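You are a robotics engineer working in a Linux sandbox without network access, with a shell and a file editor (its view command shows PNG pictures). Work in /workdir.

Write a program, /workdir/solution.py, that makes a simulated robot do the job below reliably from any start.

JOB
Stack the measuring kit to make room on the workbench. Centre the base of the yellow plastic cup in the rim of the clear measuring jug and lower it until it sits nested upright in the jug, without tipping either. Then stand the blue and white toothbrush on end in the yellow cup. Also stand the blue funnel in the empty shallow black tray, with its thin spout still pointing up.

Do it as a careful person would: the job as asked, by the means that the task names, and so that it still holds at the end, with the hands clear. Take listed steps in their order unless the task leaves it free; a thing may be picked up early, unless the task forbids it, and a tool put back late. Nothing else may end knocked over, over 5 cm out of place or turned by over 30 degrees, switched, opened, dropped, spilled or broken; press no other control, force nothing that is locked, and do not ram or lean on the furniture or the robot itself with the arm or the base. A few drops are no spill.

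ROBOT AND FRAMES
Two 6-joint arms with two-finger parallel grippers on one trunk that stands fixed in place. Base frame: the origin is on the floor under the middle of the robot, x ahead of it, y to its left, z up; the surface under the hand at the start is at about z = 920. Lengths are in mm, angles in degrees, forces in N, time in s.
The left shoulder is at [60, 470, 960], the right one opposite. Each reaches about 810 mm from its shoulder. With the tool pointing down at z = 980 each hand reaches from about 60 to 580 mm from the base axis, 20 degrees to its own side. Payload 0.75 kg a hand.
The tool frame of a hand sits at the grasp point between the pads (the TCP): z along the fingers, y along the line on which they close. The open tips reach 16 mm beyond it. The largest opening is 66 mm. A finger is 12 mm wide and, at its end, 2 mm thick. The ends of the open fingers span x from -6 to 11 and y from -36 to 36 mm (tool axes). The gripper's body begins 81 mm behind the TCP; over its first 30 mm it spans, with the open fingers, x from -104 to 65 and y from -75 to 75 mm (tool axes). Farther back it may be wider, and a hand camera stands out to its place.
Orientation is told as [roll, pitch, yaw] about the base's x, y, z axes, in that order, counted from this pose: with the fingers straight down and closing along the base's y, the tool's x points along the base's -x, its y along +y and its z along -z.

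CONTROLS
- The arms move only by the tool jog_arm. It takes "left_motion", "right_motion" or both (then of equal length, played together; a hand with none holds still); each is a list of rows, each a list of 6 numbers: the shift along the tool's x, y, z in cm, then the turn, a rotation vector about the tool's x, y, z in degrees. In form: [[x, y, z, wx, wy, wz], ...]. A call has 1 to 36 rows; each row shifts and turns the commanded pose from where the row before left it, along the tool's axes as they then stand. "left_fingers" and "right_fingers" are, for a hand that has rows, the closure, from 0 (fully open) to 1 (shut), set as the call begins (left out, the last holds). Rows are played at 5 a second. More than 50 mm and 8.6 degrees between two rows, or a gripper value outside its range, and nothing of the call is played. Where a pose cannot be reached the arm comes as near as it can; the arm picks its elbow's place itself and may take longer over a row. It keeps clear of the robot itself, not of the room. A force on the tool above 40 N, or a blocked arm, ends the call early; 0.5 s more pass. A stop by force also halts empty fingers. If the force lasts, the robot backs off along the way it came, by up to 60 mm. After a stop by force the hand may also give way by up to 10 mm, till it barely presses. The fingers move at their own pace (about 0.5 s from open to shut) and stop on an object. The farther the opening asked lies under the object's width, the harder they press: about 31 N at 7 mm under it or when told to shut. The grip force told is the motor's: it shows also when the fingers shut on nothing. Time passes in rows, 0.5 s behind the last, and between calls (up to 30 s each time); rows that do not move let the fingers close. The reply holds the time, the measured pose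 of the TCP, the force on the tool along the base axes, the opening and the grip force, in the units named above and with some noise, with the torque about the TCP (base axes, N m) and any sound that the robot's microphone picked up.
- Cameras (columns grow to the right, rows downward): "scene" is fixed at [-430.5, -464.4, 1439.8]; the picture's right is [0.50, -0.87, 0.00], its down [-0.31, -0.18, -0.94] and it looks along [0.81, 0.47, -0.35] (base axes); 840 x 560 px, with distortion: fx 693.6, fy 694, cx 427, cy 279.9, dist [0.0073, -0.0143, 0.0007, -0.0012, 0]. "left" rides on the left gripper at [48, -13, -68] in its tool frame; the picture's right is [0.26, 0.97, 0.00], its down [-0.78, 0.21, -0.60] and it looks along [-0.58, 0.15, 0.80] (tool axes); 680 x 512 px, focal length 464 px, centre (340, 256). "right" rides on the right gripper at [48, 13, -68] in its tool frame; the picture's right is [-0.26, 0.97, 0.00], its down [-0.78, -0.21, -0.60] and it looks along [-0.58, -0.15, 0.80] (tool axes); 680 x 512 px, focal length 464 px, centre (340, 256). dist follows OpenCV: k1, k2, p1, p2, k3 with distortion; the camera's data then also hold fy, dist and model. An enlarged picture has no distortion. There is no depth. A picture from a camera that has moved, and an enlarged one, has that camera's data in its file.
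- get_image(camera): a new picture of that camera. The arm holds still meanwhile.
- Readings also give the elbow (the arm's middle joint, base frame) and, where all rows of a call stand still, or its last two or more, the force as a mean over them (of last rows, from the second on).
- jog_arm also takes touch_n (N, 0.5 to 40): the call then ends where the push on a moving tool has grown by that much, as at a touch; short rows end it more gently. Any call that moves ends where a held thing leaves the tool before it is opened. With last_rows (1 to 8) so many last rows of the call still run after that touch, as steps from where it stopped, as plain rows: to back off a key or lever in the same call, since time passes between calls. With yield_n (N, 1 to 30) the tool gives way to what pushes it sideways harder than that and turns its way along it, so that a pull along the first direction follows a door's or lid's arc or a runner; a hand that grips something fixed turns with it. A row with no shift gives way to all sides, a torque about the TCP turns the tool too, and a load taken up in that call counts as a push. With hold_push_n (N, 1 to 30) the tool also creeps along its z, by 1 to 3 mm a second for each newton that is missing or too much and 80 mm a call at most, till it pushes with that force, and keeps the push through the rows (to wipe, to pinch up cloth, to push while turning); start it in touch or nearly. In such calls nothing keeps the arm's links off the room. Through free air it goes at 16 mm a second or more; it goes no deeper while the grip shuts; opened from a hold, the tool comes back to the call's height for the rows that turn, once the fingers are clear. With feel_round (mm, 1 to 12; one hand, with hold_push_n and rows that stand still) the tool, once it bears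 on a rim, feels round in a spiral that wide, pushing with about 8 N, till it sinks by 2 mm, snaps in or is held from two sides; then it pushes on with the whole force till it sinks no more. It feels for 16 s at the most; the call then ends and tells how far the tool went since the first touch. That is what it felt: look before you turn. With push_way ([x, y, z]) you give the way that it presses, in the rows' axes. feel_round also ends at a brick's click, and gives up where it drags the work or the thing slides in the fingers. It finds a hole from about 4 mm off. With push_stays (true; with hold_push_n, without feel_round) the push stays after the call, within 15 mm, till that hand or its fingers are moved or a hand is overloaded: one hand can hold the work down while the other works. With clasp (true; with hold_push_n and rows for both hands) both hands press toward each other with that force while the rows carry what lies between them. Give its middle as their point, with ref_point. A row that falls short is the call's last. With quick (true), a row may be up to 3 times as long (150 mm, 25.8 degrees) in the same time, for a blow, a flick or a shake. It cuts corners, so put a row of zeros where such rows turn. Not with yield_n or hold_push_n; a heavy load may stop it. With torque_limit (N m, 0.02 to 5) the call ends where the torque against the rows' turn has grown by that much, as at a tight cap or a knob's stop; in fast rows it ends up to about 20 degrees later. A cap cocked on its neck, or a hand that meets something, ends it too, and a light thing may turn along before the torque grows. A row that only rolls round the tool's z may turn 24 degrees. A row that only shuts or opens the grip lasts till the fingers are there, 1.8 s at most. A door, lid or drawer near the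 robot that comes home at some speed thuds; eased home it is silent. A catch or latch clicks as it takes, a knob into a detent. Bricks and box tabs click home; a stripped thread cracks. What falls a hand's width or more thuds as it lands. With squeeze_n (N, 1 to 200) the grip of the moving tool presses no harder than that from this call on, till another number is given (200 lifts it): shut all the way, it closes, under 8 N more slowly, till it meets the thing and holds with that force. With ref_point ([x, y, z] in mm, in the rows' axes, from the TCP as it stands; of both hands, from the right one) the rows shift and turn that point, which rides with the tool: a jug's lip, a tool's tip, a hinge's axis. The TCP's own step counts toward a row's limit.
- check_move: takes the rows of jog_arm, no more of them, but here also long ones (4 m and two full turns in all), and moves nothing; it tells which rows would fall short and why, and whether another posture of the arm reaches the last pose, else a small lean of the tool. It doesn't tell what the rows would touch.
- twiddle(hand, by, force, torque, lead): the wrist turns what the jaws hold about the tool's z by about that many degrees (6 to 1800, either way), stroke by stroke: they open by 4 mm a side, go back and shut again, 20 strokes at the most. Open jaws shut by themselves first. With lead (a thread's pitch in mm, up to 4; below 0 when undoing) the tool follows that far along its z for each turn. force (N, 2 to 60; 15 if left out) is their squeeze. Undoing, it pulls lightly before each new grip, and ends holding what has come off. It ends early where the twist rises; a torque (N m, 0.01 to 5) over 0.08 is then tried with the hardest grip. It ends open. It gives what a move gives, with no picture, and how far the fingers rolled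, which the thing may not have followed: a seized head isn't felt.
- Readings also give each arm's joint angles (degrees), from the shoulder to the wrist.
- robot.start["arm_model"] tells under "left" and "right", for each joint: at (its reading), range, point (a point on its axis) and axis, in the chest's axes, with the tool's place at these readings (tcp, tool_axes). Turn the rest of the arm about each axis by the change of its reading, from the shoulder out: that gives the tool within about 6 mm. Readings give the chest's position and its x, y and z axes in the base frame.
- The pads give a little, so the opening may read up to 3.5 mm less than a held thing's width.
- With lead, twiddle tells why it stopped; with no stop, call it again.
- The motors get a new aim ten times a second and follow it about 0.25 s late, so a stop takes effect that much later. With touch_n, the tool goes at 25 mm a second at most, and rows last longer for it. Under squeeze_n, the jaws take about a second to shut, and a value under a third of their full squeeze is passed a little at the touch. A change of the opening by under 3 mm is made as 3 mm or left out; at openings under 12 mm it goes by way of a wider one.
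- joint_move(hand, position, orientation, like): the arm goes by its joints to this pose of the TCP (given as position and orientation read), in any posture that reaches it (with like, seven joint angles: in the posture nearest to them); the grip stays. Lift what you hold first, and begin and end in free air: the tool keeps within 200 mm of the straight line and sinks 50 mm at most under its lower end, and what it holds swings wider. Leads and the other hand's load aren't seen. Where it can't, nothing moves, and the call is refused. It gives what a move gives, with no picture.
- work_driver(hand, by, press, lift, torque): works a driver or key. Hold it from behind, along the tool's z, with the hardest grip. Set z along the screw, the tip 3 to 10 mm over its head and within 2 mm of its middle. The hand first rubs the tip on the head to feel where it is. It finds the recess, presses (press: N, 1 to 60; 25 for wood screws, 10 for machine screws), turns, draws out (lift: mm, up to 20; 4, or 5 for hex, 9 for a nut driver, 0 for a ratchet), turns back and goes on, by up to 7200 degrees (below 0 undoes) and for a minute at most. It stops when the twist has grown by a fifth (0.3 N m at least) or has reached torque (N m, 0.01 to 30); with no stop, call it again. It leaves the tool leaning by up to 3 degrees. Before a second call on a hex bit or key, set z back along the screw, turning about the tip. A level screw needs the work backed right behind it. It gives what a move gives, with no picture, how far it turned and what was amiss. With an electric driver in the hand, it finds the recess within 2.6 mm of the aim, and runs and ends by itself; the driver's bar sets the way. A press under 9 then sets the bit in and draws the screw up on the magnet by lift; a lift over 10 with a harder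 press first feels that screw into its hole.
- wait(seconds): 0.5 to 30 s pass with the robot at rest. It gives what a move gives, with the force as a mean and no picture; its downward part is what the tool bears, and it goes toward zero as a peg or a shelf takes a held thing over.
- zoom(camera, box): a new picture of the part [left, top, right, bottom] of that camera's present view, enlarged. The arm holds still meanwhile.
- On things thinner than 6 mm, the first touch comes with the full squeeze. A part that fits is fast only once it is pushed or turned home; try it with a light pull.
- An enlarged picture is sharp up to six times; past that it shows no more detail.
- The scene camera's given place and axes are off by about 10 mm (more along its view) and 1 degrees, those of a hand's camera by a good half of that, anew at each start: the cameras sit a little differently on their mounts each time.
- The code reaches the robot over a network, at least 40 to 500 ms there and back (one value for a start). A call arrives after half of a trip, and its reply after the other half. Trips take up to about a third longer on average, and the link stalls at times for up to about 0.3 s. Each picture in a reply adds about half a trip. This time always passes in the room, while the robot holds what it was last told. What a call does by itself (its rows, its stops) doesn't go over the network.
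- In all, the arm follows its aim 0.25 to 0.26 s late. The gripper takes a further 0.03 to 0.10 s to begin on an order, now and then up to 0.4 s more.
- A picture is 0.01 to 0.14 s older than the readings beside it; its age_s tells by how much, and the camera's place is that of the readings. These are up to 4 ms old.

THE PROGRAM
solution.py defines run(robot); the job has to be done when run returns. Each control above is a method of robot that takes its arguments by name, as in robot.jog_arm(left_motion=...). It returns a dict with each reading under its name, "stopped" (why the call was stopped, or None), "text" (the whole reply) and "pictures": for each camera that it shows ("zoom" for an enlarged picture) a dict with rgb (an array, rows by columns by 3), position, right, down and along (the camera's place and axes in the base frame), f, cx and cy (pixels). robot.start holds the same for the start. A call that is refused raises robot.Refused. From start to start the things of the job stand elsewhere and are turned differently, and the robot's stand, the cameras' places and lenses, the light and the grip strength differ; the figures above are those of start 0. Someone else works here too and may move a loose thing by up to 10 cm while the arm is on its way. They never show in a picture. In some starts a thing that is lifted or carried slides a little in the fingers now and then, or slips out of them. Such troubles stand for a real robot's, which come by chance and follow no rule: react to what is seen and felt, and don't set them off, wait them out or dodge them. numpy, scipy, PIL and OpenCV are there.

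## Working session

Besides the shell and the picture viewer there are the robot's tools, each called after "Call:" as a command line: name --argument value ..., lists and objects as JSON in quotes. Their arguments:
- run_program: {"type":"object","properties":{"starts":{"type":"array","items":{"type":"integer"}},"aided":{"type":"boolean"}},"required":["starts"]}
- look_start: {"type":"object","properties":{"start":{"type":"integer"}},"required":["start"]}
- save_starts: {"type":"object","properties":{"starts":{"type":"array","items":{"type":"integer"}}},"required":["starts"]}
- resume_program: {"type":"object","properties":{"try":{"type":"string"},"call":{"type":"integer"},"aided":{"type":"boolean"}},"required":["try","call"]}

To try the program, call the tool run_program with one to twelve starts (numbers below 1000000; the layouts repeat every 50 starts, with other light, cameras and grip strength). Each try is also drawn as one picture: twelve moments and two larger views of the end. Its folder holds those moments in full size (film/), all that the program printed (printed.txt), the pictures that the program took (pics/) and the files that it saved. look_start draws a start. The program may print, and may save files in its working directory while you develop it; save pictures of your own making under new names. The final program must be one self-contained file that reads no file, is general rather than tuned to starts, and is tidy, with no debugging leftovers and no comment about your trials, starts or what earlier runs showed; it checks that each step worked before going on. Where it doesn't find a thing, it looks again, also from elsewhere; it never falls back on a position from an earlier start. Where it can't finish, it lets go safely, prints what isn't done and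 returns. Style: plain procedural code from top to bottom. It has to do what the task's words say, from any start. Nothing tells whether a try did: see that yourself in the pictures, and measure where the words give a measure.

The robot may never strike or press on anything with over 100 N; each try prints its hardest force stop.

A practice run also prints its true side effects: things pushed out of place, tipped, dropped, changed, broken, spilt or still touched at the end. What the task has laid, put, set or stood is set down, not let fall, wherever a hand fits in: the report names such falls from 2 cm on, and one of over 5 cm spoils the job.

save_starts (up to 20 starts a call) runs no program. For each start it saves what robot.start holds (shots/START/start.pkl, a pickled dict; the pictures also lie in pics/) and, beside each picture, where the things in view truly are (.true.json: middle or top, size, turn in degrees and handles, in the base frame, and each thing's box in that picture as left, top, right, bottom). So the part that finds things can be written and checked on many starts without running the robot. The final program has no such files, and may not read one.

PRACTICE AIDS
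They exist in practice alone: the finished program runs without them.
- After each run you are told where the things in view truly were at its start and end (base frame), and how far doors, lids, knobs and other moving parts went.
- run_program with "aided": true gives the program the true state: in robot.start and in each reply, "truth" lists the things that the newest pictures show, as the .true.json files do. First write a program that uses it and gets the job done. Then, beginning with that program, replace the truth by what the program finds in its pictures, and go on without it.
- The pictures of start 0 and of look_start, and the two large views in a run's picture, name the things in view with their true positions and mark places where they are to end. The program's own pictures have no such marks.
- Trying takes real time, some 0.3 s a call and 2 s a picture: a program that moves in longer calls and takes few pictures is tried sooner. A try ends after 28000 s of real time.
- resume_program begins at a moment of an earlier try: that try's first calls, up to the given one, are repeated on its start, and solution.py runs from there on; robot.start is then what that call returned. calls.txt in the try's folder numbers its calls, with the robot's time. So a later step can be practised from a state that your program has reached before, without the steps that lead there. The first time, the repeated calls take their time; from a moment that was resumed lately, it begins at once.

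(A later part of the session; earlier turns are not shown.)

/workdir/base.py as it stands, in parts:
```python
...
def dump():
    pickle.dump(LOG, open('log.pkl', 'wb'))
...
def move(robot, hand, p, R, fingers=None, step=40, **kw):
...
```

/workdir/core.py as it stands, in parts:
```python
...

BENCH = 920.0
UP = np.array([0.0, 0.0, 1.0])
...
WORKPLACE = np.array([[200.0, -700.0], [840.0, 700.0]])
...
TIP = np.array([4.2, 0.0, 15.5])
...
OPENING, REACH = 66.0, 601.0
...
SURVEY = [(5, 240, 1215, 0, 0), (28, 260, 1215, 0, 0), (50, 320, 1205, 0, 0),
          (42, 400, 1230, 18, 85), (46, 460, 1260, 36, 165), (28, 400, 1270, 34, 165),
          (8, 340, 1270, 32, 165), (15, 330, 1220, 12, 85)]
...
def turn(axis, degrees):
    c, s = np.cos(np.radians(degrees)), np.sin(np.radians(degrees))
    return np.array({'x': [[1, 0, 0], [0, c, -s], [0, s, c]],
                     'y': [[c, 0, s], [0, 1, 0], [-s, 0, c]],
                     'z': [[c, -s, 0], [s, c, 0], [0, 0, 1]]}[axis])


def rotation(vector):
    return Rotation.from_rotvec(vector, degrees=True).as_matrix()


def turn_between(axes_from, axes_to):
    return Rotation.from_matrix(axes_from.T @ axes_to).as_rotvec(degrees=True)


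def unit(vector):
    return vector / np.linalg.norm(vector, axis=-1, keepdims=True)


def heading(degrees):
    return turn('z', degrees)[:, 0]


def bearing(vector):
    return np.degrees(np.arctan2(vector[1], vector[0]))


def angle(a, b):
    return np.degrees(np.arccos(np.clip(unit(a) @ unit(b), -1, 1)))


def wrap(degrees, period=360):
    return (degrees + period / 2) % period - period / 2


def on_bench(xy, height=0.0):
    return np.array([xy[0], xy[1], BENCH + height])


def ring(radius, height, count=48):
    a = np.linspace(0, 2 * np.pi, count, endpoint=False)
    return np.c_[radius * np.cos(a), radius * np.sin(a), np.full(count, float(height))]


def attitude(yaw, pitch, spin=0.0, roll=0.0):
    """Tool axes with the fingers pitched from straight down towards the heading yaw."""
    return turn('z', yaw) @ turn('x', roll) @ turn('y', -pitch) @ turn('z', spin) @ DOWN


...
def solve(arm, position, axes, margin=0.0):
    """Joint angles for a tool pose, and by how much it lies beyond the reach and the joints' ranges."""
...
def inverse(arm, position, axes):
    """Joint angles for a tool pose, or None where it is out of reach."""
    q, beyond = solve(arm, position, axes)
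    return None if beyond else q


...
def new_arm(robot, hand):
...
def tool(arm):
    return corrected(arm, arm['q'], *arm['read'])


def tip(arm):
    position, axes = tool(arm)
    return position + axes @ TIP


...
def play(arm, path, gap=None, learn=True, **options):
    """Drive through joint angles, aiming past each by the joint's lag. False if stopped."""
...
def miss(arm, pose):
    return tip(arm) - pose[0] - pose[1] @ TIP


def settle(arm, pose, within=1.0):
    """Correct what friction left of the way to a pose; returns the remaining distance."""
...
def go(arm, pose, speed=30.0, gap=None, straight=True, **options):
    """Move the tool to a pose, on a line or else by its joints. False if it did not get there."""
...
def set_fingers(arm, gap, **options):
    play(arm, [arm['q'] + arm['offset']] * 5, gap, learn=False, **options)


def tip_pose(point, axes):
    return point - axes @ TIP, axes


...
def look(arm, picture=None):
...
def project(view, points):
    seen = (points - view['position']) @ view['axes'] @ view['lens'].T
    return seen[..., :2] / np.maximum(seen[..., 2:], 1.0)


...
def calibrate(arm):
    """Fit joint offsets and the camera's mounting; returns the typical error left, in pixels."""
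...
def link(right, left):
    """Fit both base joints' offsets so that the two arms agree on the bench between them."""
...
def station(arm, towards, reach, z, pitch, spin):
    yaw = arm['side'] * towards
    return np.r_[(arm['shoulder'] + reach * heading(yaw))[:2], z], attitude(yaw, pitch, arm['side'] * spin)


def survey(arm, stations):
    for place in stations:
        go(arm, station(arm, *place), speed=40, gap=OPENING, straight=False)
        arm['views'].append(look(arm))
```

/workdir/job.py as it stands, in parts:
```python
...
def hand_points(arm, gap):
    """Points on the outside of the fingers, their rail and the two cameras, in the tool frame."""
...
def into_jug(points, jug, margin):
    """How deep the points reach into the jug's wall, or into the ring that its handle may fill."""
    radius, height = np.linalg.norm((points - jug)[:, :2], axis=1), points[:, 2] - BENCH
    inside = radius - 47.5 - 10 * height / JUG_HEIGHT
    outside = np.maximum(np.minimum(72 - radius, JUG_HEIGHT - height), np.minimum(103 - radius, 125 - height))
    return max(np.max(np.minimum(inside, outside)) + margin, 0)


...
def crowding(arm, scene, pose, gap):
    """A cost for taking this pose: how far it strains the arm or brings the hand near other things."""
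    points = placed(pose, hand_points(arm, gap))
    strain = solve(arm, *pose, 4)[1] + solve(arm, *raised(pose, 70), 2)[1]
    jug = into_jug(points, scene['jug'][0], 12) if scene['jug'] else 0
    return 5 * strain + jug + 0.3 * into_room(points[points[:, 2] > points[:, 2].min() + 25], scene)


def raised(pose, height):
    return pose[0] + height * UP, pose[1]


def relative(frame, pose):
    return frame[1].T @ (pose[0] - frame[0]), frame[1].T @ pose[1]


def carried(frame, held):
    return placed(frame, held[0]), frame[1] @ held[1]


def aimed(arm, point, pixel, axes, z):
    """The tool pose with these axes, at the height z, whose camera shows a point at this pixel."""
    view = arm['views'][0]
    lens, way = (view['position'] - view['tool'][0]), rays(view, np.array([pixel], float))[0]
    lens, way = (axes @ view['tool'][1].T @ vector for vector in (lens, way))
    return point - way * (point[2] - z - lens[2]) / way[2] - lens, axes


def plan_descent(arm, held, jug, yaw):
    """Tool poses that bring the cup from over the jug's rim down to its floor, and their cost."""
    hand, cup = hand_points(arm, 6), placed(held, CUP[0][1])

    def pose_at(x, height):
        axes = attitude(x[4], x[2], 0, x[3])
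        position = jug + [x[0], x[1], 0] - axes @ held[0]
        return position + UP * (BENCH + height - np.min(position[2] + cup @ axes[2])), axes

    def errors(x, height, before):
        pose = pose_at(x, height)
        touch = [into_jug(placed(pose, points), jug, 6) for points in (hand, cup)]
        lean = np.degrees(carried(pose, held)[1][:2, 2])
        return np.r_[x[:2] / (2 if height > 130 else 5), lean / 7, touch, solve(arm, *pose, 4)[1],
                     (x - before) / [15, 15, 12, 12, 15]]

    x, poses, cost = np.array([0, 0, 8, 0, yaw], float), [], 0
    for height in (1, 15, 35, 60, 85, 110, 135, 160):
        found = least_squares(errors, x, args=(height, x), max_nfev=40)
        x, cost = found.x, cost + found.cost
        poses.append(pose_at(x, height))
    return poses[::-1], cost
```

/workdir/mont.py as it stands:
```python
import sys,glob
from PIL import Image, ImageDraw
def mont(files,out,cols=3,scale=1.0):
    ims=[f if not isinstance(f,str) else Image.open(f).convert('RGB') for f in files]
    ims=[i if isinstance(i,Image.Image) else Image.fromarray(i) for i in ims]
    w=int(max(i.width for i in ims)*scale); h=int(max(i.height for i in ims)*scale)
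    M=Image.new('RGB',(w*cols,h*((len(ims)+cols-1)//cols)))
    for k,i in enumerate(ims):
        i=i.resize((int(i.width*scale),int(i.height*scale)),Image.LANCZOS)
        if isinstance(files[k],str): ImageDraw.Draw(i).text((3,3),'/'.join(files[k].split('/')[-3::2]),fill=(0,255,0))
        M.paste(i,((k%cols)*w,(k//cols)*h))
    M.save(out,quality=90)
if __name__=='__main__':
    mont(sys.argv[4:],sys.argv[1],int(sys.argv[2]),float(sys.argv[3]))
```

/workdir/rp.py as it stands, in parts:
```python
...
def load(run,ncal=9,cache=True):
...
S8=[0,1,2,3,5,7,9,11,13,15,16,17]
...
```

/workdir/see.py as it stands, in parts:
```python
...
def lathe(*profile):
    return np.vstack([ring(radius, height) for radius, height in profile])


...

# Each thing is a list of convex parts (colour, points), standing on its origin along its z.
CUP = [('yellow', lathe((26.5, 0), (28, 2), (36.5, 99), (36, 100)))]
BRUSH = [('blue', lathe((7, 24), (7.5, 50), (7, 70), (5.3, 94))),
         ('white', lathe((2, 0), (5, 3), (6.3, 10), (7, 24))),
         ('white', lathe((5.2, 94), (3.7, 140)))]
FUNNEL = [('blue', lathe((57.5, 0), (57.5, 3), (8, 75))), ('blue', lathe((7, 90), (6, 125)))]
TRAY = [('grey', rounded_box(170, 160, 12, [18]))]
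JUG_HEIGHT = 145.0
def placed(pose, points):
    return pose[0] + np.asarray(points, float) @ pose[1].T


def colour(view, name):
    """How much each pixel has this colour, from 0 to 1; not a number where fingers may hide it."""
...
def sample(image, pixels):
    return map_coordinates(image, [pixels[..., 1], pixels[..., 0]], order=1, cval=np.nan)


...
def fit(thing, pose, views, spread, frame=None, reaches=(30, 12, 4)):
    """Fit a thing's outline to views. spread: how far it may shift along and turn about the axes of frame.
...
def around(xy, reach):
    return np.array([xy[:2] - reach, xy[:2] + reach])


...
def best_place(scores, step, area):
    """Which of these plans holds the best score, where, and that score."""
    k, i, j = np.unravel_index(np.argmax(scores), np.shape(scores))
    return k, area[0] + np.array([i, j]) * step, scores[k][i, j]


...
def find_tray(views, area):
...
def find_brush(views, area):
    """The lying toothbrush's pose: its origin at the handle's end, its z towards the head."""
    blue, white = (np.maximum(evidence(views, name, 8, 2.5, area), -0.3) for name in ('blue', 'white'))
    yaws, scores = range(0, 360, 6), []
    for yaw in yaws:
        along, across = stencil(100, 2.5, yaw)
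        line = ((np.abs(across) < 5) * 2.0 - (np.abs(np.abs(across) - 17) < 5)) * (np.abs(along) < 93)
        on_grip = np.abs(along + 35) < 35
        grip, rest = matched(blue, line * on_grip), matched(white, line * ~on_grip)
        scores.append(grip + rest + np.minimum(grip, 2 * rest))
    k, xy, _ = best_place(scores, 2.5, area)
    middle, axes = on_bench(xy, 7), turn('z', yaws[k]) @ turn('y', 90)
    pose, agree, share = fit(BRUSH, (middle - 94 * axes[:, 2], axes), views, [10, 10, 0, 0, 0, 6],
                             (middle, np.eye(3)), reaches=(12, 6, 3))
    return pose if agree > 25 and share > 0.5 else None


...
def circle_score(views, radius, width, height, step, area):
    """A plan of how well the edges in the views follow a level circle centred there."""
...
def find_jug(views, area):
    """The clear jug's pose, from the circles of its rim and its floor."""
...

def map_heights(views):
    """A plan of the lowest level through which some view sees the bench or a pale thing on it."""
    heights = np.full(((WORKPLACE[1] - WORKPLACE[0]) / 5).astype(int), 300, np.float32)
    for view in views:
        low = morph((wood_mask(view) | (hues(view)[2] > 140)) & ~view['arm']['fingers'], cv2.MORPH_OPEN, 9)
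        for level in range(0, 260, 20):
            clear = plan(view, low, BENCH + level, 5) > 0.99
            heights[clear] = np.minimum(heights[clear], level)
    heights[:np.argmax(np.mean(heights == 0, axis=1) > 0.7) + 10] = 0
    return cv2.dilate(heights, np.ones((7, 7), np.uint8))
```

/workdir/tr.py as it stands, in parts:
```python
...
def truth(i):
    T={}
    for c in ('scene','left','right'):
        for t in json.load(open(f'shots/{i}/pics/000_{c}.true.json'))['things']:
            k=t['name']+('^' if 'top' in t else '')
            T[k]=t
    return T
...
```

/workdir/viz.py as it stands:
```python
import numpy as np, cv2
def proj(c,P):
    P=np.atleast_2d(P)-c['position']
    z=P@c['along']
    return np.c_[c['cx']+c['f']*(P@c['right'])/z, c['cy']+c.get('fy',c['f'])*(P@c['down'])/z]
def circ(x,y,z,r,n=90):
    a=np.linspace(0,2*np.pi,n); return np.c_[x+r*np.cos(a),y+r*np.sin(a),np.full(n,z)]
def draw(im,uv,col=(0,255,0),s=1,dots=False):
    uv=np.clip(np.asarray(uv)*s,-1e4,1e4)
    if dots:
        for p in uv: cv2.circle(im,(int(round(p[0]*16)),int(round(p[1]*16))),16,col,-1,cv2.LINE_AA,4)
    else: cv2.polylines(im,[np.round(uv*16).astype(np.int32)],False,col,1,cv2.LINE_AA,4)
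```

```bash
cd /workdir && python3 - <<'E'
s=open('see.py').read()
a=s.index("BRUSH = ["); b=s.index("FUNNEL = [")
s=s[:a]+'''BRUSH = [('blue', lathe((7, -71), (7.5, -45), (7, -25), (5.3, -1))),
         ('white', lathe((2, -95), (5, -92), (6.3, -85), (7, -71))),
         ('white', lathe((5.2, -1), (3.7, 45)))]
'''+s[b:]
s=s.replace("standing on its origin along its z.","along its z; the brush's origin is its middle.")
s=s.replace('''"""The lying toothbrush's pose: its origin at the handle's end, its z towards the head."""''','''"""The lying toothbrush's pose, with its z towards the head."""''')
s=s.replace('''    middle, axes = on_bench(xy, 7), turn('z', yaws[k]) @ turn('y', 90)
    pose, agree, share = fit(BRUSH, (middle - 94 * axes[:, 2], axes), views, [10, 10, 0, 0, 0, 6],
                             (middle, np.eye(3)), reaches=(12, 6, 3))
''','''    start = on_bench(xy, 5), turn('z', yaws[k]) @ turn('y', 90)
    pose, agree, share = fit(BRUSH, start, views, [10, 10, 0, 0, 0, 6], reaches=(12, 6, 3))
''')
a=s.index("def map_heights")
s=s[:a]+'''def jug_around(view, cup):
    """The pose of the jug if its rim is seen round this cup, which hides its floor."""
    area = around(cup[0], 90)
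    score = circle_score([view], 58.5, 1.4, JUG_HEIGHT, 0.8, area)
    _, xy, best = best_place([score], 0.8, area)
    return (on_bench(xy), np.eye(3)) if best > 0.3 and np.linalg.norm(xy - cup[0][:2]) < 24 else None


def stands_in(views, cup):
    """Whether the views show the toothbrush standing on the cup's floor, head up."""
    feet = placed(cup, np.vstack([ring(0, 8, 1), ring(7, 8, 6), ring(14, 8, 12), ring(21, 8, 18)]))
    ways = unit(placed(cup, np.vstack([ring(r, 104, int(1.5 * r)) for r in (16, 23, 29)]))[:, None] - feet)
    shown = []
    for name, lengths in (('blue', np.arange(45, 90, 5)), ('white', np.arange(100, 160, 5))):
        spots = feet[:, None] + ways[:, :, None] * lengths[:, None]
        amounts = np.concatenate([sample(colour(view, name), project(view, spots)) for view in views], axis=2)
        shown.append(np.nansum(amounts, axis=2) / (np.isfinite(amounts).sum(axis=2) + 1))
    print('stands', np.max(np.minimum(*shown)))
    return np.max(np.minimum(*shown)) > 0.35


'''+s[a:]
open('see.py','w').write(s)

s=open('job.py').read()
s=s.replace("solve(arm, *raised(pose, 70), 2)[1]","solve(arm, *raised(pose, 35), 2)[1]")
s+='''

def plan_cup_grasp(arm, scene):
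    """A pinch on the cup's wall that is clear of other things and suits the way into the jug."""
    cup, jug, options = scene['cup'], scene['jug'][0], []
    for pitch in (4, 10, 16, 22):
        grasps = []
        for turned in range(-75, 110, 15):
            yaw = bearing(cup[0] - arm['shoulder']) + turned
            grasp = tip_pose(cup[0] + 86 * UP + 34.5 * heading(yaw + 90), attitude(yaw, pitch, 0, -4.5))
            grasps.append((crowding(arm, scene, grasp, 34) + abs(turned - 25) / 30, grasp))
        cost, grasp = min(grasps, key=lambda option: option[0])
        options.append((cost + plan_descent(arm, relative(grasp, cup), jug)[1], grasp))
    return min(options, key=lambda option: option[0])[1]


def plan_brush_descent(arm, held, cup, jug):
    """Tool poses that bring the brush's end from over the jug's rim to the cup's floor, and their cost."""
    hand, end, axis = hand_points(arm, 24), placed(held, (0, 0, -95)), held[1][:, 2]
    facing, options = bearing(cup - arm['shoulder']), []
    level = np.array([0, 0, 1.0]) - axis[2] * axis
    for yaw in facing + np.arange(-45, 46, 15):
        upright = np.c_[heading(yaw), heading(yaw + 90), UP] @ np.array([unit(level), np.cross(axis, unit(level)), axis])
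        poses = []
        for height, lean, out in ((165, 8, -3), (110, 8, 0), (60, 10, 3), (25, 12, 5), (6, 12, 6)):
            axes = rotation(lean * heading(yaw + 90)) @ upright
            poses.append((on_bench(cup, height) + out * heading(yaw) - axes @ end, axes))
        strain = sum(solve(arm, *pose, 4)[1] for pose in poses)
        points = placed(poses[-1], hand)
        low = max(BENCH + 70 - points[:, 2].min(), 0)
        options.append((5 * strain + into_jug(points, jug, 8) + 0.2 * low + abs(yaw - facing) / 15, poses))
    return min(options, key=lambda option: option[0])[::-1]


def plan_brush_grasp(arm, scene):
    """A grasp on the brush's neck, leaning over its head so that the hand can later stand it up."""
    brush, options = scene['brush'], []
    for lean in range(0, 36, 5):
        for spin in (0, 180):
            axes = attitude(bearing(-brush[1][:, 2]), lean, spin)
            sink = np.min((hand_points(arm, 30)[:4] - TIP) @ axes[2])
            grasp = tip_pose(on_bench(placed(brush, (0, 0, 46)), -sink), axes)
            later = plan_brush_descent(arm, relative(grasp, brush), scene['cup'][0], scene['jug'][0])[1]
            options.append((crowding(arm, scene, grasp, 30) + later + abs(lean - 25) / 5, grasp))
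    return min(options, key=lambda option: option[0])[1]


def plan_funnel_place(arm, scene, held):
    """The tool pose that stands the funnel in the tray with its tab towards a corner, and its cost."""
    tray, options = scene['tray'], []
    for corner in (42, 138, 222, 318):
        funnel = tray[1] @ turn('z', corner)
        axes = funnel @ held[1].T
        pose = tray[0] + 2 * UP - 3 * funnel[:, 0] - axes @ held[0], axes
        turned = abs(wrap(bearing(-axes[:, 0]) - bearing(tray[0] - arm['shoulder'])))
        options.append((crowding(arm, scene, pose, 30) + turned / 20, pose))
    return min(options, key=lambda option: option[0])[::-1]


def plan_funnel_grasp(arm, scene):
    funnel, options = scene['funnel'], []
    for pitch in range(6, 42, 7):
        for turned in range(-60, 61, 15):
            grasp = tip_pose(funnel[0] + 106 * UP, attitude(bearing(funnel[0] - arm['shoulder']) + turned, pitch))
            later = plan_funnel_place(arm, scene, relative(grasp, funnel))[1]
            options.append((crowding(arm, scene, grasp, 40) + later + abs(turned) / 30 + pitch / 7, grasp))
    return min(options, key=lambda option: option[0])[1]


# ---------------------------------------------------------------- looking for things

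FINDERS = {'cup': (find_cup, 1190), 'jug': (find_jug, 1215), 'brush': (find_brush, 1180),
           'funnel': (find_funnel, 1200), 'tray': (find_tray, 1190)}


def apart(first, second):
    return np.linalg.norm((first[0] - second[0])[:2])


def reachable(arm, pose):
    """The pose, pitched outwards about the fingertips as far as it takes to reach it."""
    point = placed(pose, TIP)
    for pitch in range(0, 70, 2):
        leaned = tip_pose(point, rotation(pitch * unit(np.cross(point - arm['shoulder'], UP))) @ pose[1])
        if not solve(arm, *leaned, 2)[1]:
            return leaned
    return pose


def rise(arm, z=TRAVEL, speed=25):
    """Lift the fingertips straight up to this height."""
    return tip(arm)[2] > z - 5 or go(arm, reachable(arm, raised(tool(arm), z - tip(arm)[2])), speed)


def travel(arm, pose, gap=None):
    """Go to a pose by way of a height that clears all the things of the job."""
    over = reachable(arm, raised(pose, max(TRAVEL - placed(pose, TIP)[2], 0)))
    return (rise(arm) and go(arm, over, 40, gap, straight=False)
            and (placed(pose, TIP)[2] >= TRAVEL or go(arm, reachable(arm, pose), 25)))


def overhead(arm, point, z):
    """Look down on a point between the open fingers, from straight above it if the arm reaches."""
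    for pitch in range(24, 70, 4):
        axes = attitude(bearing(point - arm['shoulder']), pitch, 165 * arm['side'])
        pose = aimed(arm, point, (340, 175), axes, z)
        if not solve(arm, *pose, 2)[1]:
            break
    travel(arm, pose, OPENING)
    return look(arm)


def locate(arm, scene, name):
    """Find a thing afresh from above where it was last seen, looking round if it is not there."""
    finder, z = FINDERS[name]
    for _ in range(4):
        guess, seen = scene[name], None
        if guess:
            seen = finder([overhead(arm, guess[0] + 30 * UP, z)], around(guess[0], 250))
            if seen and apart(seen, guess) < 30:
                scene[name] = seen
                return True
        if not seen:
            print(f'looking round for the {name}')
            rise(arm)
            seen = finder(survey(arm), WORKPLACE)
        scene[name] = seen
        if not seen:
            return False
    return False


def post(arm, scene, name, pitch):
    """Stand the idle arm off to its side of a thing, to watch it, and align its view with the scene."""
    away = scene[name][0] - arm['shoulder']
    for back in range(260, 450, 20):
        pose = station(arm, arm['side'] * bearing(away), np.linalg.norm(away[:2]) - back, 1190, pitch, 0)
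        if not solve(arm, *pose, 2)[1]:
            break
    travel(arm, pose, OPENING)
    seen = FINDERS[name][0]([look(arm)], around(scene[name][0], 200))
    print('post', name, seen and scene[name][0] - seen[0])
    arm['bias'] = scene[name][0] - seen[0] if seen and apart(seen, scene[name]) < 12 else np.zeros(3)


def watch(arm, scene, name):
    """The posted arm's view, and whether the thing is still in its place; notes where it went."""
    view = look(arm)
    view['position'] = view['position'] + arm['bias']
    seen = FINDERS[name][0]([view], around(scene[name][0], 220))
    print('watch', name, seen and seen[0] - scene[name][0])
    if seen and apart(seen, scene[name]) > 10:
        print(f'the {name} has been moved')
        scene[name] = seen
        return view, False
    return view, True


def in_hand(arm, thing, held, views):
    """How a held thing lies in the tool frame now: it can slide on the pads and turn between them."""
    frame = tool(arm)
    pose, agree, share = fit(thing, carried(frame, held), views, [4, 1.5, 5, 2.5, 10, 2.5],
                             (tip(arm), frame[1]), reaches=(50, 25, 10, 4))
    now = relative(frame, pose)
    print('in hand', agree, round(share, 2), now[0], now[1][:, 2] * 57.3, 'was', held[0], held[1][:, 2] * 57.3, 'gap', arm['gap'])
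    return now if agree > 20 and share > 0.4 else held


def follow(arm, poses, speed, **options):
    """Pass through tool poses in one move."""
    path, start = [], tool(arm)
    for pose in poses:
        swing = turn_between(start[1], pose[1])
        count = int(max(np.linalg.norm(pose[0] - start[0]), 4 * np.linalg.norm(swing)) / speed) + 1
        path += [inverse(arm, start[0] + t * (pose[0] - start[0]), start[1] @ rotation(t * swing))
                 for t in np.arange(1, count + 1) / count]
        start = pose
    return all(q is not None for q in path) and play(arm, path + path[-1:], **options)


# ---------------------------------------------------------------- the three steps

def close_in(arm, scene, name, grasp, looks, gap):
    """Come down towards a grasp, looking at each offset and following the thing; None if it has gone."""
    thing, spread = {'cup': (CUP, 0), 'brush': (BRUSH, 3), 'funnel': (FUNNEL, 0)}[name]
    for k, offset in enumerate(looks):
        pose = grasp[0] + offset, grasp[1]
        if not (go(arm, pose, 20, gap) if k else travel(arm, pose, OPENING)):
            return None
        seen, agree, share = fit(thing, scene[name], [look(arm)], [5, 5, 0, 0, 0, spread])
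        print('close', name, agree, round(share, 2), seen[0] - scene[name][0])
        if agree < 20 or share < 0.45 or apart(seen, scene[name]) > 12:
            print(f'the {name} is not where it was')
            return None
        grasp, scene[name] = carried(seen, relative(scene[name], grasp)), seen
    settle(arm, (grasp[0] + looks[-1], grasp[1]), 1.5)
    return grasp


def take_cup(arm, scene):
    """Pinch the cup's wall and lift it; returns how it lies in the hand, or None."""
    grasp = plan_cup_grasp(arm, scene)
    back = unit(grasp[1][:, 0] * [1, 1, 0])
    grasp = close_in(arm, scene, 'cup', grasp, [75 * UP + 35 * back, 32 * UP], 34)
    if not (grasp and go(arm, grasp, 10)):
        return None
    settle(arm, grasp, 1.2)
    held = relative(tool(arm), scene['cup'])
    set_fingers(arm, 0)
    if arm['gap'] < 1.5 or not go(arm, raised(grasp, 20), 8):
        return None
    return in_hand(arm, CUP, held, [look(arm)])


def peek_at_jug(arm, scene, held):
    """Carry the cup to where the hand's camera sees the jug past it, and find the jug from there."""
    for _ in range(3):
        entry = plan_descent(arm, held, scene['jug'][0])[0][0]
        pose = aimed(arm, scene['jug'][0] + 90 * UP, (520, 95), entry[1], entry[0][2] + 5)
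        if not (rise(arm, 1180, 20) and go(arm, reachable(arm, pose), 20)):
            return False
        seen = find_jug([look(arm)], around(scene['jug'][0], 200))
        print('peek', seen and seen[0] - scene['jug'][0])
        if not seen:
            return True
        moved, scene['jug'] = apart(seen, scene['jug']), seen
        if moved < 15:
            return True
    return True


def lower_cup(arm, observer, scene, held):
    for _ in range(3):
        if not peek_at_jug(arm, scene, held):
            return
        poses = plan_descent(arm, held, scene['jug'][0])[0]
        if not go(arm, poses[0], 20):
            return
        held = in_hand(arm, CUP, held, [look(arm)])
        poses = plan_descent(arm, held, scene['jug'][0])[0]
        settle(arm, poses[0], 1.5)
        if watch(observer, scene, 'jug')[1]:
            break
    else:
        return
    if not follow(arm, poses[1:5], 12):
        return
    held = in_hand(arm, CUP, held, [look(arm)])
    poses = plan_descent(arm, held, scene['jug'][0])[0]
    if follow(arm, poses[5:7], 8):
        settle(arm, poses[6], 1.0)
        follow(arm, poses[7:], 4, learn=False)
        print('down', miss(arm, poses[7]))
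        look(observer)
    set_fingers(arm, 12)
    follow(arm, poses[6:2:-1], 10)
    scene['cup'] = scene['jug']


def nested(arm, scene):
    """Whether the cup, just located from above, stands upright in the jug."""
    view = look(arm)
    jug = jug_around(view, scene['cup'])
    pose, _, share = fit(CUP, raised(scene['cup'], 4), [view], [3, 3, 3, 5, 5, 0])
    print('nested', jug and jug[0] - scene['cup'][0], pose[0], angle(pose[1][:, 2], UP), share)
    if jug:
        scene['jug'] = jug
    return bool(jug)


def nest_cup(arm, observer, scene):
    for attempt in range(5):
        if not locate(arm, scene, 'cup'):
            return False
        if nested(arm, scene):
            return True
        if attempt == 4 or not scene['jug'] and not locate(arm, scene, 'jug'):
            return False
        post(observer, scene, 'jug', 28)
        held = take_cup(arm, scene)
        if held:
            lower_cup(arm, observer, scene, held)
        let_go(arm)


def take_brush(arm, scene):
    """Pinch the brush's neck, the fingertips just on the bench, and lift it."""
    grasp = plan_brush_grasp(arm, scene)
    grasp = close_in(arm, scene, 'brush', grasp, [80 * UP, 22 * UP], 30)
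    if not (grasp and go(arm, raised(grasp, 6), 8)):
        return None
    settle(arm, raised(grasp, 6), 0.8)
    go(arm, raised(grasp, -2), 3, learn=False)
    print('brush down', miss(arm, grasp), angle(grasp[1][:, 2], -UP))
    held = relative(tool(arm), scene['brush'])
    set_fingers(arm, 0)
    print('gap', arm['gap'])
    if not (3 < arm['gap'] < 14 and go(arm, raised(grasp, 25), 8)):
        return None
    return held


def lower_brush(arm, observer, scene, held):
    if not rise(arm, 1190, 20):
        return
    for k in range(4):
        poses = plan_brush_descent(arm, held, scene['cup'][0], scene['jug'][0])[0]
        if not go(arm, raised(poses[0], 15 if k == 0 else 0), 20, straight=k > 0):
            return
        view, still = watch(observer, scene, 'cup')
        before, held = held, in_hand(arm, BRUSH, held, [view])
        if not still:
            scene['jug'] = scene['cup']
        elif k and np.linalg.norm(placed(held, (0, 0, -95)) - placed(before, (0, 0, -95))) < 6:
            break
    poses = plan_brush_descent(arm, held, scene['cup'][0], scene['jug'][0])[0]
    if follow(arm, poses[1:4], 12):
        follow(arm, poses[4:], 4, learn=False)
        print('down', miss(arm, poses[4]))
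        look(observer)
    set_fingers(arm, 24)
    position, axes = tool(arm)
    go(arm, (position - 45 * axes[:, 2], axes), 12)


def stand_brush(arm, observer, scene):
    for _ in range(4):
        post(observer, scene, 'cup', 32)
        if not locate(arm, scene, 'brush'):
            return False
        held = take_brush(arm, scene)
        if held:
            lower_brush(arm, observer, scene, held)
        let_go(arm)
        if held and locate(arm, scene, 'cup') and stands_in([look(arm)], scene['cup']):
            return True
    return False


def take_funnel(arm, scene):
    grasp = plan_funnel_grasp(arm, scene)
    back = unit(grasp[1][:, 0] * [1, 1, 0])
    grasp = close_in(arm, scene, 'funnel', grasp, [60 * UP + 70 * back, 34 * UP + 10 * back], 40)
    if not (grasp and go(arm, grasp, 10)):
        return None
    settle(arm, grasp, 1.2)
    held = relative(tool(arm), scene['funnel'])
    set_fingers(arm, 0)
    print('gap', arm['gap'])
    if arm['gap'] < 5 or not go(arm, raised(grasp, 35), 8):
        return None
    return in_hand(arm, FUNNEL, held, [look(arm)])


def lower_funnel(arm, observer, scene, held):
    for k in range(4):
        pose = plan_funnel_place(arm, scene, held)[0]
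        if not go(arm, raised(pose, 33), 15):
            return
        view, still = watch(observer, scene, 'tray')
        held = in_hand(arm, FUNNEL, held, [view, look(arm)])
        if still:
            break
    pose = plan_funnel_place(arm, scene, held)[0]
    settle(arm, raised(pose, 24), 1.5)
    go(arm, raised(pose, -3), 5, learn=False)
    print('down', miss(arm, pose))
    set_fingers(arm, 36)
    go(arm, raised(pose, 35), 12)
    scene['funnel'] = scene['tray']


def in_tray(arm, scene):
    """Whether the funnel, just located from above, stands level on the tray's floor."""
    view = look(arm)
    tray = find_tray([view], around(scene['funnel'][0], 200))
    pose, _, share = fit(FUNNEL, raised(scene['funnel'], 2), [view], [3, 3, 2, 5, 5, 0])
    print('in tray', tray and relative(tray, pose)[0], angle(pose[1][:, 2], UP), share)
    return bool(tray) and np.abs(relative(tray, pose)[0][:2]).max() < 16 and angle(pose[1][:, 2], UP) < 4


def stand_funnel(arm, observer, scene):
    if not locate(arm, scene, 'tray'):
        return False
    for attempt in range(5):
        if not locate(arm, scene, 'funnel'):
            return False
        if in_tray(arm, scene):
            return True
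        if attempt == 4:
            return False
        post(observer, scene, 'tray', 16)
        held = take_funnel(arm, scene)
        if held:
            lower_funnel(arm, observer, scene, held)
        let_go(arm)


def let_go(arm):
    if arm['gap'] < 10:
        set_fingers(arm, 20)
    rise(arm)


def run(robot):
    right, left = new_arm(robot, 'right'), new_arm(robot, 'left')
    for arm in (right, left):
        arm['views'] = [look(arm, robot.start['pictures'][arm['hand']])] + survey(arm)
        print('cal', calibrate(arm), arm['offset'], arm['mount'])
    link(right, left)
    scene = {name: FINDERS[name][0](arm['views'], WORKPLACE)
             for arm, names in ((right, ('cup', 'jug', 'brush')), (left, ('funnel', 'tray'))) for name in names}
    scene['heights'] = map_heights(right['views'] + left['views'])
    done = {'the cup nested in the jug': nest_cup(right, left, scene)}
    done['the toothbrush stood in the cup'] = done['the cup nested in the jug'] and stand_brush(right, left, scene)
    done['the funnel stood in the tray'] = stand_funnel(left, right, scene)
    for arm in (right, left):
        travel(arm, station(arm, *SURVEY[0]), OPENING)
    for step, worked in done.items():
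        print(('done: ' if worked else 'NOT done: ') + step)
'''
s=s.replace("def plan_descent(arm, held, jug, yaw):","def plan_descent(arm, held, jug):").replace("np.array([0, 0, 8, 0, yaw], float)","np.array([0, 0, 8, 0, bearing(jug - arm['shoulder']) + 15])")
open('job.py','w').write(s)
s=open('core.py').read()
a=s.index('def survey')
s=s[:a]+'''def survey(arm):
    views = []
    for place in SURVEY:
        go(arm, station(arm, *place), speed=40, gap=OPENING, straight=False)
        views.append(look(arm))
    return views
'''
s=s.replace("BENCH = 920.0","BENCH, TRAVEL = 920.0, 1160.0")
open('core.py','w').write(s)
E
cat > dev.py <<'E'


# ---- development wrapper
import pickle, time, traceback
_run = run
LOG = []
WATCHED = ('plastic cup', 'jug^', 'measuring jug', 'cleaning toothbrush', 'funnel', 'draining tray')
_print = print
def print(*a): _print('[%d]' % (len(LOG) - 1), *a)
class _Rec:
    def __init__(s, robot):
        s._r = robot; s.start = robot.start; s.Refused = robot.Refused; s.truth = {}; s._t(robot.start); LOG.append(('start', None, robot.start))
    def _t(s, r):
        for t in r.get('truth') or []:
            n = t['name'] + ('^' if 'top' in t else ''); o = s.truth.get(n); s.truth[n] = t
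            if n in WATCHED and (o is None or o.get('centre') != t.get('centre') or o.get('top') != t.get('top') or o.get('tilt') != t.get('tilt')):
                if o is not None: print('      T', n, t.get('centre', t.get('top')), 'tilt', t.get('tilt'), 'yaw', t.get('yaw'))
    def __getattr__(s, n):
        def f(**k):
            r = getattr(s._r, n)(**k); LOG.append((n, k, r)); s._t(r); return r
        return f
def run(robot):
    np.set_printoptions(suppress=True, linewidth=200, precision=1)
    try: _run(_Rec(robot))
    except Exception: traceback.print_exc(); raise
    finally:
        for n, k, r in LOG[1:]:
            for p in r.get('pictures', {}).values(): p['rgb'] = cv2.imencode('.png', p['rgb'])[1]
        pickle.dump(LOG, open('log.pkl', 'wb'))
E
cat > mk.sh <<'E'
cat core.py see.py job.py dev.py > solution.py
E
sh mk.sh
cat > t.py <<'E'
from rp import *
exec(open('job.py').read())
import time
for s in S8:
    arms,V=load(f'008_start{s}'); right,left=arms['right'],arms['left']
    scene = {name: FINDERS[name][0](arm['views'], WORKPLACE)
             for arm, names in ((right, ('cup', 'jug', 'brush')), (left, ('funnel', 'tray'))) for name in names}
    scene['heights'] = map_heights(right['views'] + left['views'])
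    t=time.time(); out=[]
    for arm,f,gap in ((right,plan_cup_grasp,34),(right,plan_brush_grasp,30),(left,plan_funnel_grasp,40)):
        g=f(arm,scene); out.append('q %s lean %.0f crowd %.1f'%(solve(arm,*g)[0].round(),angle(g[1][:,2],-UP),crowding(arm,scene,g,gap)))
        if f is plan_brush_grasp:
            P,c=plan_brush_descent(arm,relative(g,scene['brush']),scene['jug'][0],scene['jug'][0]); out.append('later %.1f q %s'%(c,solve(arm,*P[-1])[0].round()))
    print(s,*out,'%.1f'%(time.time()-t),sep=' | ')
E
python3 t.py
```

```text
0 | q [ 32.   4.  93.   0.  72. -26.] lean 11 crowd 0.0 | q [  47.  -26.  144.  -27.   51. -108.] lean 25 crowd 0.0 | later 9.2 q [48.  6. 95. -0. 26. -0.] | q [-20.  -9. 104.  -2.  79.  16.] lean 6 crowd 0.0 | 0.5
1 | q [ 25.  -8. 107.   0.  70. -25.] lean 11 crowd 0.0 | q [-18. -15. 135.  27.  68.  67.] lean 25 crowd 0.0 | later 9.2 q [46.  9. 90. -0. 27. -0.] | q [-23.   1.  93.   2.  81. -16.] lean 6 crowd 0.0 | 0.6
2 | q [ 23.  10.  88.   8.  61. -33.] lean 22 crowd 0.0 | q [ 14.  43.  51.   4. 111.   8.] lean 25 crowd 2.8 | later 9.2 q [32. 21. 74. -0. 33. -0.] | q [-19.  18.  71.  16.  78. -53.] lean 20 crowd 0.0 | 0.8
3 | q [ 32.   3.  94.   0.  72. -26.] lean 11 crowd 0.0 | q [ 23. -23. 142.  22.  43. 130.] lean 25 crowd 0.0 | later 9.2 q [54.  6. 95. -0. 26.  0.] | q [ -7.  -9. 103.  -2.  79.  16.] lean 6 crowd 0.0 | 0.6
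5 | q [ 29.  21.  69.   1.  79. -27.] lean 11 crowd 0.0 | q [ 46.  -8. 128. -28.  64. -75.] lean 25 crowd 0.0 | later 9.2 q [50.  7. 93.  0. 27.  0.] | q [-22.  14.  75.   2.  85. -16.] lean 6 crowd 0.0 | 0.6
7 | q [ 29.  19.  72.   7.  80. -61.] lean 11 crowd 0.0 | q [  3. -19. 135.   6.  49. -21.] lean 15 crowd 0.0 | later 8.1 q [  58.   -4.  115.  -69.   21. -102.] | q [-1. 14. 75.  0. 85. -0.] lean 6 crowd 0.0 | 0.6
9 | q [ 22.  -4. 104.   4.  64. -29.] lean 17 crowd 0.0 | q [ 16.   7. 109.  21.  79.  50.] lean 25 crowd 0.0 | later 9.2 q [51. 12. 87.  0. 28. -0.] | q [  9.  -3.  97.   2.  80. -16.] lean 6 crowd 0.0 | 0.7
11 | q [ 21.  -1. 100.   0.  71. -26.] lean 11 crowd 0.0 | q [ -2.  -2. 121.  25.  72.  60.] lean 25 crowd 0.0 | later 9.2 q [ 53.  -2. 105.  -0.  24.   0.] | q [-2.  5. 88. -0. 81.  0.] lean 6 crowd 0.0 | 0.6
13 | q [ 18.  11.  84.   0.  74. -27.] lean 11 crowd 0.0 | q [  5.  14. 100.  22.  80.  53.] lean 25 crowd 0.0 | later 9.2 q [44.  8. 93. -0. 27. -0.] | q [ -3.  -6. 101.   0.  79.  -0.] lean 6 crowd 0.0 | 0.6
15 | q [ 20.  15.  78.   0.  76. -27.] lean 11 crowd 0.0 | q [ 27.   5. 109.  -5.  68. 110.] lean 5 crowd 3.3 | later 23.0 q [  52.   -3.  121. -112.   24.  -59.] | q [-7. 21. 65. -7. 83. 33.] lean 13 crowd 0.0 | 0.7
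16 | q [  8.  25.  63.   8.  77. -47.] lean 17 crowd 0.0 | q [ 10.  25.  79.  -2.  80. -24.] lean 5 crowd 4.3 | later 16.5 q [  34.    9.  104. -103.   21.  110.] | q [-13.   4.  92.  18.  62. -43.] lean 27 crowd 0.0 | 0.6
17 | q [ 31.  -3. 102.   4.  64. -29.] lean 17 crowd 0.0 | q [  8.  -0. 119.  23.  74.  55.] lean 25 crowd 0.0 | later 9.2 q [55. 15. 82.  0. 30. -0.] | q [  5. -21. 115.   2.  80. -16.] lean 6 crowd 0.0 | 0.6
```

```bash
cd /workdir && cat > t.py <<'E'
from rp import *
exec(open('job.py').read())
arms,V=load(f'008_start1'); right,left=arms['right'],arms['left']
scene = {name: FINDERS[name][0](arm['views'], WORKPLACE)
             for arm, names in ((right, ('cup', 'jug', 'brush')), (left, ('funnel', 'tray'))) for name in names}
scene['heights'] = map_heights(right['views'] + left['views'])
arm=right; brush=scene['brush']
for spin in (0,180):
  for lean in range(0,46,5):
    axes = attitude(bearing(-brush[1][:, 2]), lean, spin)
    sink = np.min((hand_points(arm, 30)[:4] - TIP) @ axes[2])
    grasp = tip_pose(on_bench(placed(brush, (0, 0, 46)), -sink), axes)
    P,c=plan_brush_descent(arm, relative(grasp, brush), scene['jug'][0], scene['jug'][0])
    H=hand_points(arm,24); pts=placed(P[-1],H); d=[into_jug(p[None],scene['jug'][0],30)-30 for p in pts]; k=np.argmax(d)
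    print(spin,lean,'crowd %.1f later %.1f'%(crowding(arm,scene,grasp,30),c),'worst',H[k],'%.1f'%d[k],pts[k]-scene['jug'][0],'tip',placed(P[-1],TIP)-scene['jug'][0],angle(P[-1][1][:,2],-UP).round())
E
python3 t.py
```

```text
0 0 crowd 0.0 later 29.2 worst [ -60.  -25. -100.] 13.3 [-64.1 -62.7 104.1] tip [ 19.8  35.  142.9] 78.0
0 5 crowd 0.0 later 23.0 worst [ -60.  -25. -100.] 9.7 [-89.7 -23.9 115.3] tip [ 34.3  20.2 143. ] 73.0
0 10 crowd 0.0 later 16.6 worst [-34.6  39.3 -68.5] 6.0 [-25.7 -60.8 138.5] tip [ 33.9  20.  143.1] 68.0
0 15 crowd 0.0 later 8.1 worst [-31.4 -39.3 -60.5] -0.9 [-58.6  11.1 145.9] tip [ 33.6  19.8 143.1] 63.0
0 20 crowd 0.0 later 2.2 worst [-28.2 -39.3 -52.5] -6.8 [-51.2  15.5 151.8] tip [ 33.3  19.6 143.2] 58.0
0 25 crowd 0.0 later 1.0 worst [-25.  -39.3 -44.5] -11.1 [-43.5  20.  156.1] tip [ 32.9  19.4 143.3] 53.0
0 30 crowd 0.0 later 1.0 worst [ 9.  13.5 15.5] -14.4 [ 42.2   9.2 146.9] tip [ 32.6  19.2 143.4] 48.0
0 35 crowd 0.0 later 1.0 worst [  9.  -13.5  15.5] -14.4 [ 28.5  32.5 146.7] tip [ 32.3  19.  143.5] 43.0
0 40 crowd 0.0 later 1.0 worst [ 9.  13.5 15.5] -14.5 [ 42.2   9.2 146.5] tip [ 32.   18.9 143.5] 38.0
0 45 crowd 1.6 later 74.4 worst [ 9.  13.5 15.5] -14.5 [ 42.1   9.1 146.2] tip [ 31.8  18.7 143.6] 33.0
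180 0 crowd 0.0 later 23.2 worst [ 60.  24. -80.] 14.2 [-52.8 -44.6 108.2] tip [ 19.8  35.  142.9] 78.0
180 5 crowd 0.0 later 16.5 worst [ 60.  24. -80.] 7.5 [-70.7 -13.8 117.5] tip [ 34.3  20.2 143. ] 73.0
180 10 crowd 0.0 later 10.8 worst [ 60.   2. -80.] 1.8 [-61.4 -33.9 127.1] tip [ 33.9  20.  143.1] 68.0
180 15 crowd 0.0 later 9.4 worst [ 60.   2. -80.] 0.4 [-62.6 -34.6 136.8] tip [ 33.5  19.7 143.2] 63.0
180 20 crowd 0.0 later 9.0 worst [ 60.  24. -57.] 1.0 [-54.  -20.7 134.3] tip [ 27.   27.4 143.2] 58.0
180 25 crowd 0.0 later 9.2 worst [ 60.  24. -57.] 1.2 [-54.6 -21.3 142.4] tip [ 26.7  27.2 143.3] 53.0
180 30 crowd 0.0 later 2.5 worst [ 60.   2. -57.] -5.5 [-39.  -36.8 150.5] tip [ 26.4  26.9 143.4] 48.0
180 35 crowd 0.1 later 0.0 worst [ 60.   2. -57.] -13.5 [-38.5 -36.4 158.5] tip [ 26.1  26.6 143.5] 43.0
180 40 crowd 2.8 later 4.5 worst [ -1.  -13.5  15.5] -14.4 [ 38.4  19.8 146.8] tip [ 25.9  26.4 143.6] 38.0
180 45 crowd 85.3 later 96.8 worst [ -1.  -13.5  15.5] -14.5 [ 38.3  19.8 146.5] tip [ 25.7  26.1 143.6] 33.0
```

Call:
run_program --starts '[1]' --aided true

```text
start 1: the program ran to its end; ended at 551 s after 242 calls; force stops 0; side effects: none; picture: runs/009_start1/film.png
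truly, at the start (base frame, mm): plastic cup middle [406.0, -346.0, 970.0], turned -2.0 degrees; cleaning toothbrush middle [309.0, -407.0, 928.0], turned -97.0 degrees; beaker top [406.0, -346.0, 924.0], turned -2.0 degrees; funnel middle [424.0, 325.0, 982.0], turned -25.0 degrees; draining tray top [427.0, 121.0, 922.0], turned -103.0 degrees; hex key middle [350.0, -540.0, 922.0], turned -10.0 degrees; usb stick middle [490.0, -560.0, 924.0], turned -30.0 degrees; wet pawn middle [570.0, -450.0, 949.0], turned -90.0 degrees; wet cube middle [570.0, -530.0, 939.0], turned -70.0 degrees; washer start key middle [619.0, -325.0, 966.0], slid to -0.0 (shut 0.0, open 2.0); smudged paper towel middle [374.0, -786.0, 922.0], its own corners [[278.0, -613.0, 923.0], [208.0, -882.0, 896.0], [470.0, -959.0, 923.0], [547.0, -690.0, 923.0]], 100% lying open; drip tray middle [630.0, -490.0, 929.0], turned -90.0 degrees; washer timer dial middle [608.0, -255.0, 966.0], turned to 0.0 degrees (shut 0.0, open 180.0); wet tower middle [670.0, -530.0, 960.0], turned -30.0 degrees; measuring jug middle [440.0, -104.0, 992.0], turned -87.0 degrees; wet bracket middle [670.0, -450.0, 946.0], turned -50.0 degrees
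truly, at the end (base frame, mm): plastic cup middle [447.0, -91.0, 974.0], turned 6.0 degrees; jug top [439.0, -89.0, 924.0], turned -87.0 degrees; cleaning toothbrush middle [457.0, -70.0, 1021.0], turned 63.0 degrees; beaker top [447.0, -91.0, 928.0], turned 6.0 degrees; funnel middle [432.0, 114.0, 986.0], turned -63.0 degrees; hex key middle [350.0, -540.0, 922.0], turned -10.0 degrees; usb stick middle [490.0, -560.0, 924.0], turned -30.0 degrees; wet pawn middle [570.0, -450.0, 949.0], turned -90.0 degrees; wet cube middle [570.0, -530.0, 939.0], turned -70.0 degrees; washer start key middle [619.0, -325.0, 966.0], slid to -0.0 (shut 0.0, open 2.0); washer timer dial middle [608.0, -255.0, 966.0], turned to 0.0 degrees (shut 0.0, open 180.0); measuring jug middle [440.0, -104.0, 992.0], turned -87.0 degrees; drip tray middle [630.0, -490.0, 929.0], turned -90.0 degrees; curing box door middle [624.0, 153.0, 1113.0], turned to 0.0 degrees (shut 0.0, open 110.0)
truly, parts that move: washer start key slides from 0 (shut) to 2 (open) mm: -0 at the start, -0 to -0 on the way, -0 at the end; washer timer dial turns from 0 (shut) to 180 (open) degrees: 0 at the start, 0 to 0 on the way, 0 at the end; curing box door turns from 0 (shut) to 110 (open) degrees: 0 at the start, 0 to 0 on the way, 0 at the end; curing box start key slides from 0 (shut) to 2 (open) mm: -0 at the start, -0 to -0 on the way, -0 at the end; curing box timer dial turns from 0 (shut) to 180 (open) degrees: 0 at the start, 0 to 0 on the way, 0 at the end; bench scale tare button slides from 0 (shut) to 2 (open) mm: -0 at the start, -0 to -0 on the way, -0 at the end
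 -1.9  0. ]
[93] brush down [ 0.1 -0.8 -0.7] 25.000000000000004
[94]       T cleaning toothbrush [308.0, -407.0, 928.0] tilt 0 yaw -97.0
[94] gap 8.0
[95]       T cleaning toothbrush [307.0, -406.0, 953.0] tilt 0 yaw -97.0
[96]       T cleaning toothbrush [306.0, -407.0, 1196.0] tilt 0 yaw -97.0
[97]       T cleaning toothbrush [479.0, -330.0, 1197.0] tilt 34 yaw 177.0
[98]       T cleaning toothbrush [455.0, -85.0, 1192.0] tilt 82 yaw 72.0
[99]       T cleaning toothbrush [454.0, -82.0, 1192.0] tilt 83 yaw 66.0
[100] watch cup [ 0.4 -0.1  0. ]
[100] in hand 41 0.53 [-41.5   0.4  34.6] [ 51.2   0.3 -25.7] was [-39.8   0.3  31.9] [ 52.   -0.1 -24.1] gap 8.0
[101]       T cleaning toothbrush [452.0, -85.0, 1175.0] tilt 80 yaw 63.0
[102] watch cup [0.2 0.  0. ]
[102] in hand 41 0.55 [-42.9   1.1  35.1] [ 51.3   0.3 -25.6] was [-41.5   0.4  34.6] [ 51.2   0.3 -25.7] gap 8.0
[103]       T cleaning toothbrush [458.0, -71.0, 1043.0] tilt 78 yaw 62.0
[104]       T cleaning toothbrush [457.0, -70.0, 1023.0] tilt 77 yaw 63.0
[104] down [-0.8 -0.7 -0.1]
[106]       T cleaning toothbrush [457.0, -70.0, 1021.0] tilt 77 yaw 63.0
[111] looking round for the cup
[130] looking round for the cup
[149] looking round for the cup
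[168] looking round for the cup
[187] post cup [-0.8  7.3  0. ]
[190] looking round for the brush
[213] in tray [-196.7  -58.2    0.7] 1.1634094253451788 0.8539325842696629
[215] post tray [1.1 5.1 0. ]
[218] close funnel 119 0.82 [0.1 0.6 0. ]
[220] close funnel 68 0.58 [0.3 0.3 0. ]
[223] gap 14.9
[224]       T funnel [421.0, 327.0, 1016.0] tilt 1 yaw -25.0
[225]       T funnel [422.0, 327.0, 1017.0] tilt 1 yaw -25.0
[225] in hand 91 0.67 [ 16.6   0.7 117.9] [ -4.7  -0.2 -57.1] was [ 15.8   0.6 120.8] [ -6.1  -0.  -57. ] gap 14.9
[226]       T funnel [433.0, 116.0, 1013.0] tilt 1 yaw -63.0
[227] watch tray [-0.5  0.1  0. ]
[228] in hand 102 0.59 [ 18.5   0.5 116.6] [ -4.9  -0.1 -57.1] was [ 16.6   0.7 117.9] [ -4.7  -0.2 -57.1] gap 14.9
[229]       T funnel [431.0, 113.0, 996.0] tilt 2 yaw -64.0
[230]       T funnel [431.0, 113.0, 1002.0] tilt 2 yaw -64.0
[231]       T funnel [431.0, 114.0, 1002.0] tilt 2 yaw -64.0
[232]       T funnel [432.0, 114.0, 1003.0] tilt 1 yaw -64.0
[233]       T funnel [432.0, 114.0, 986.0] tilt 0 yaw -63.0
[233] down [0.2 0.7 5.3]
[240] in tray [ 1.3 -1.4  5.4] 1.75844683250064 0.8928571428571429
[242] done: the cup nested in the jug
[242] NOT done: the toothbrush stood in the cup
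[242] done: the funnel stood in the tray
```

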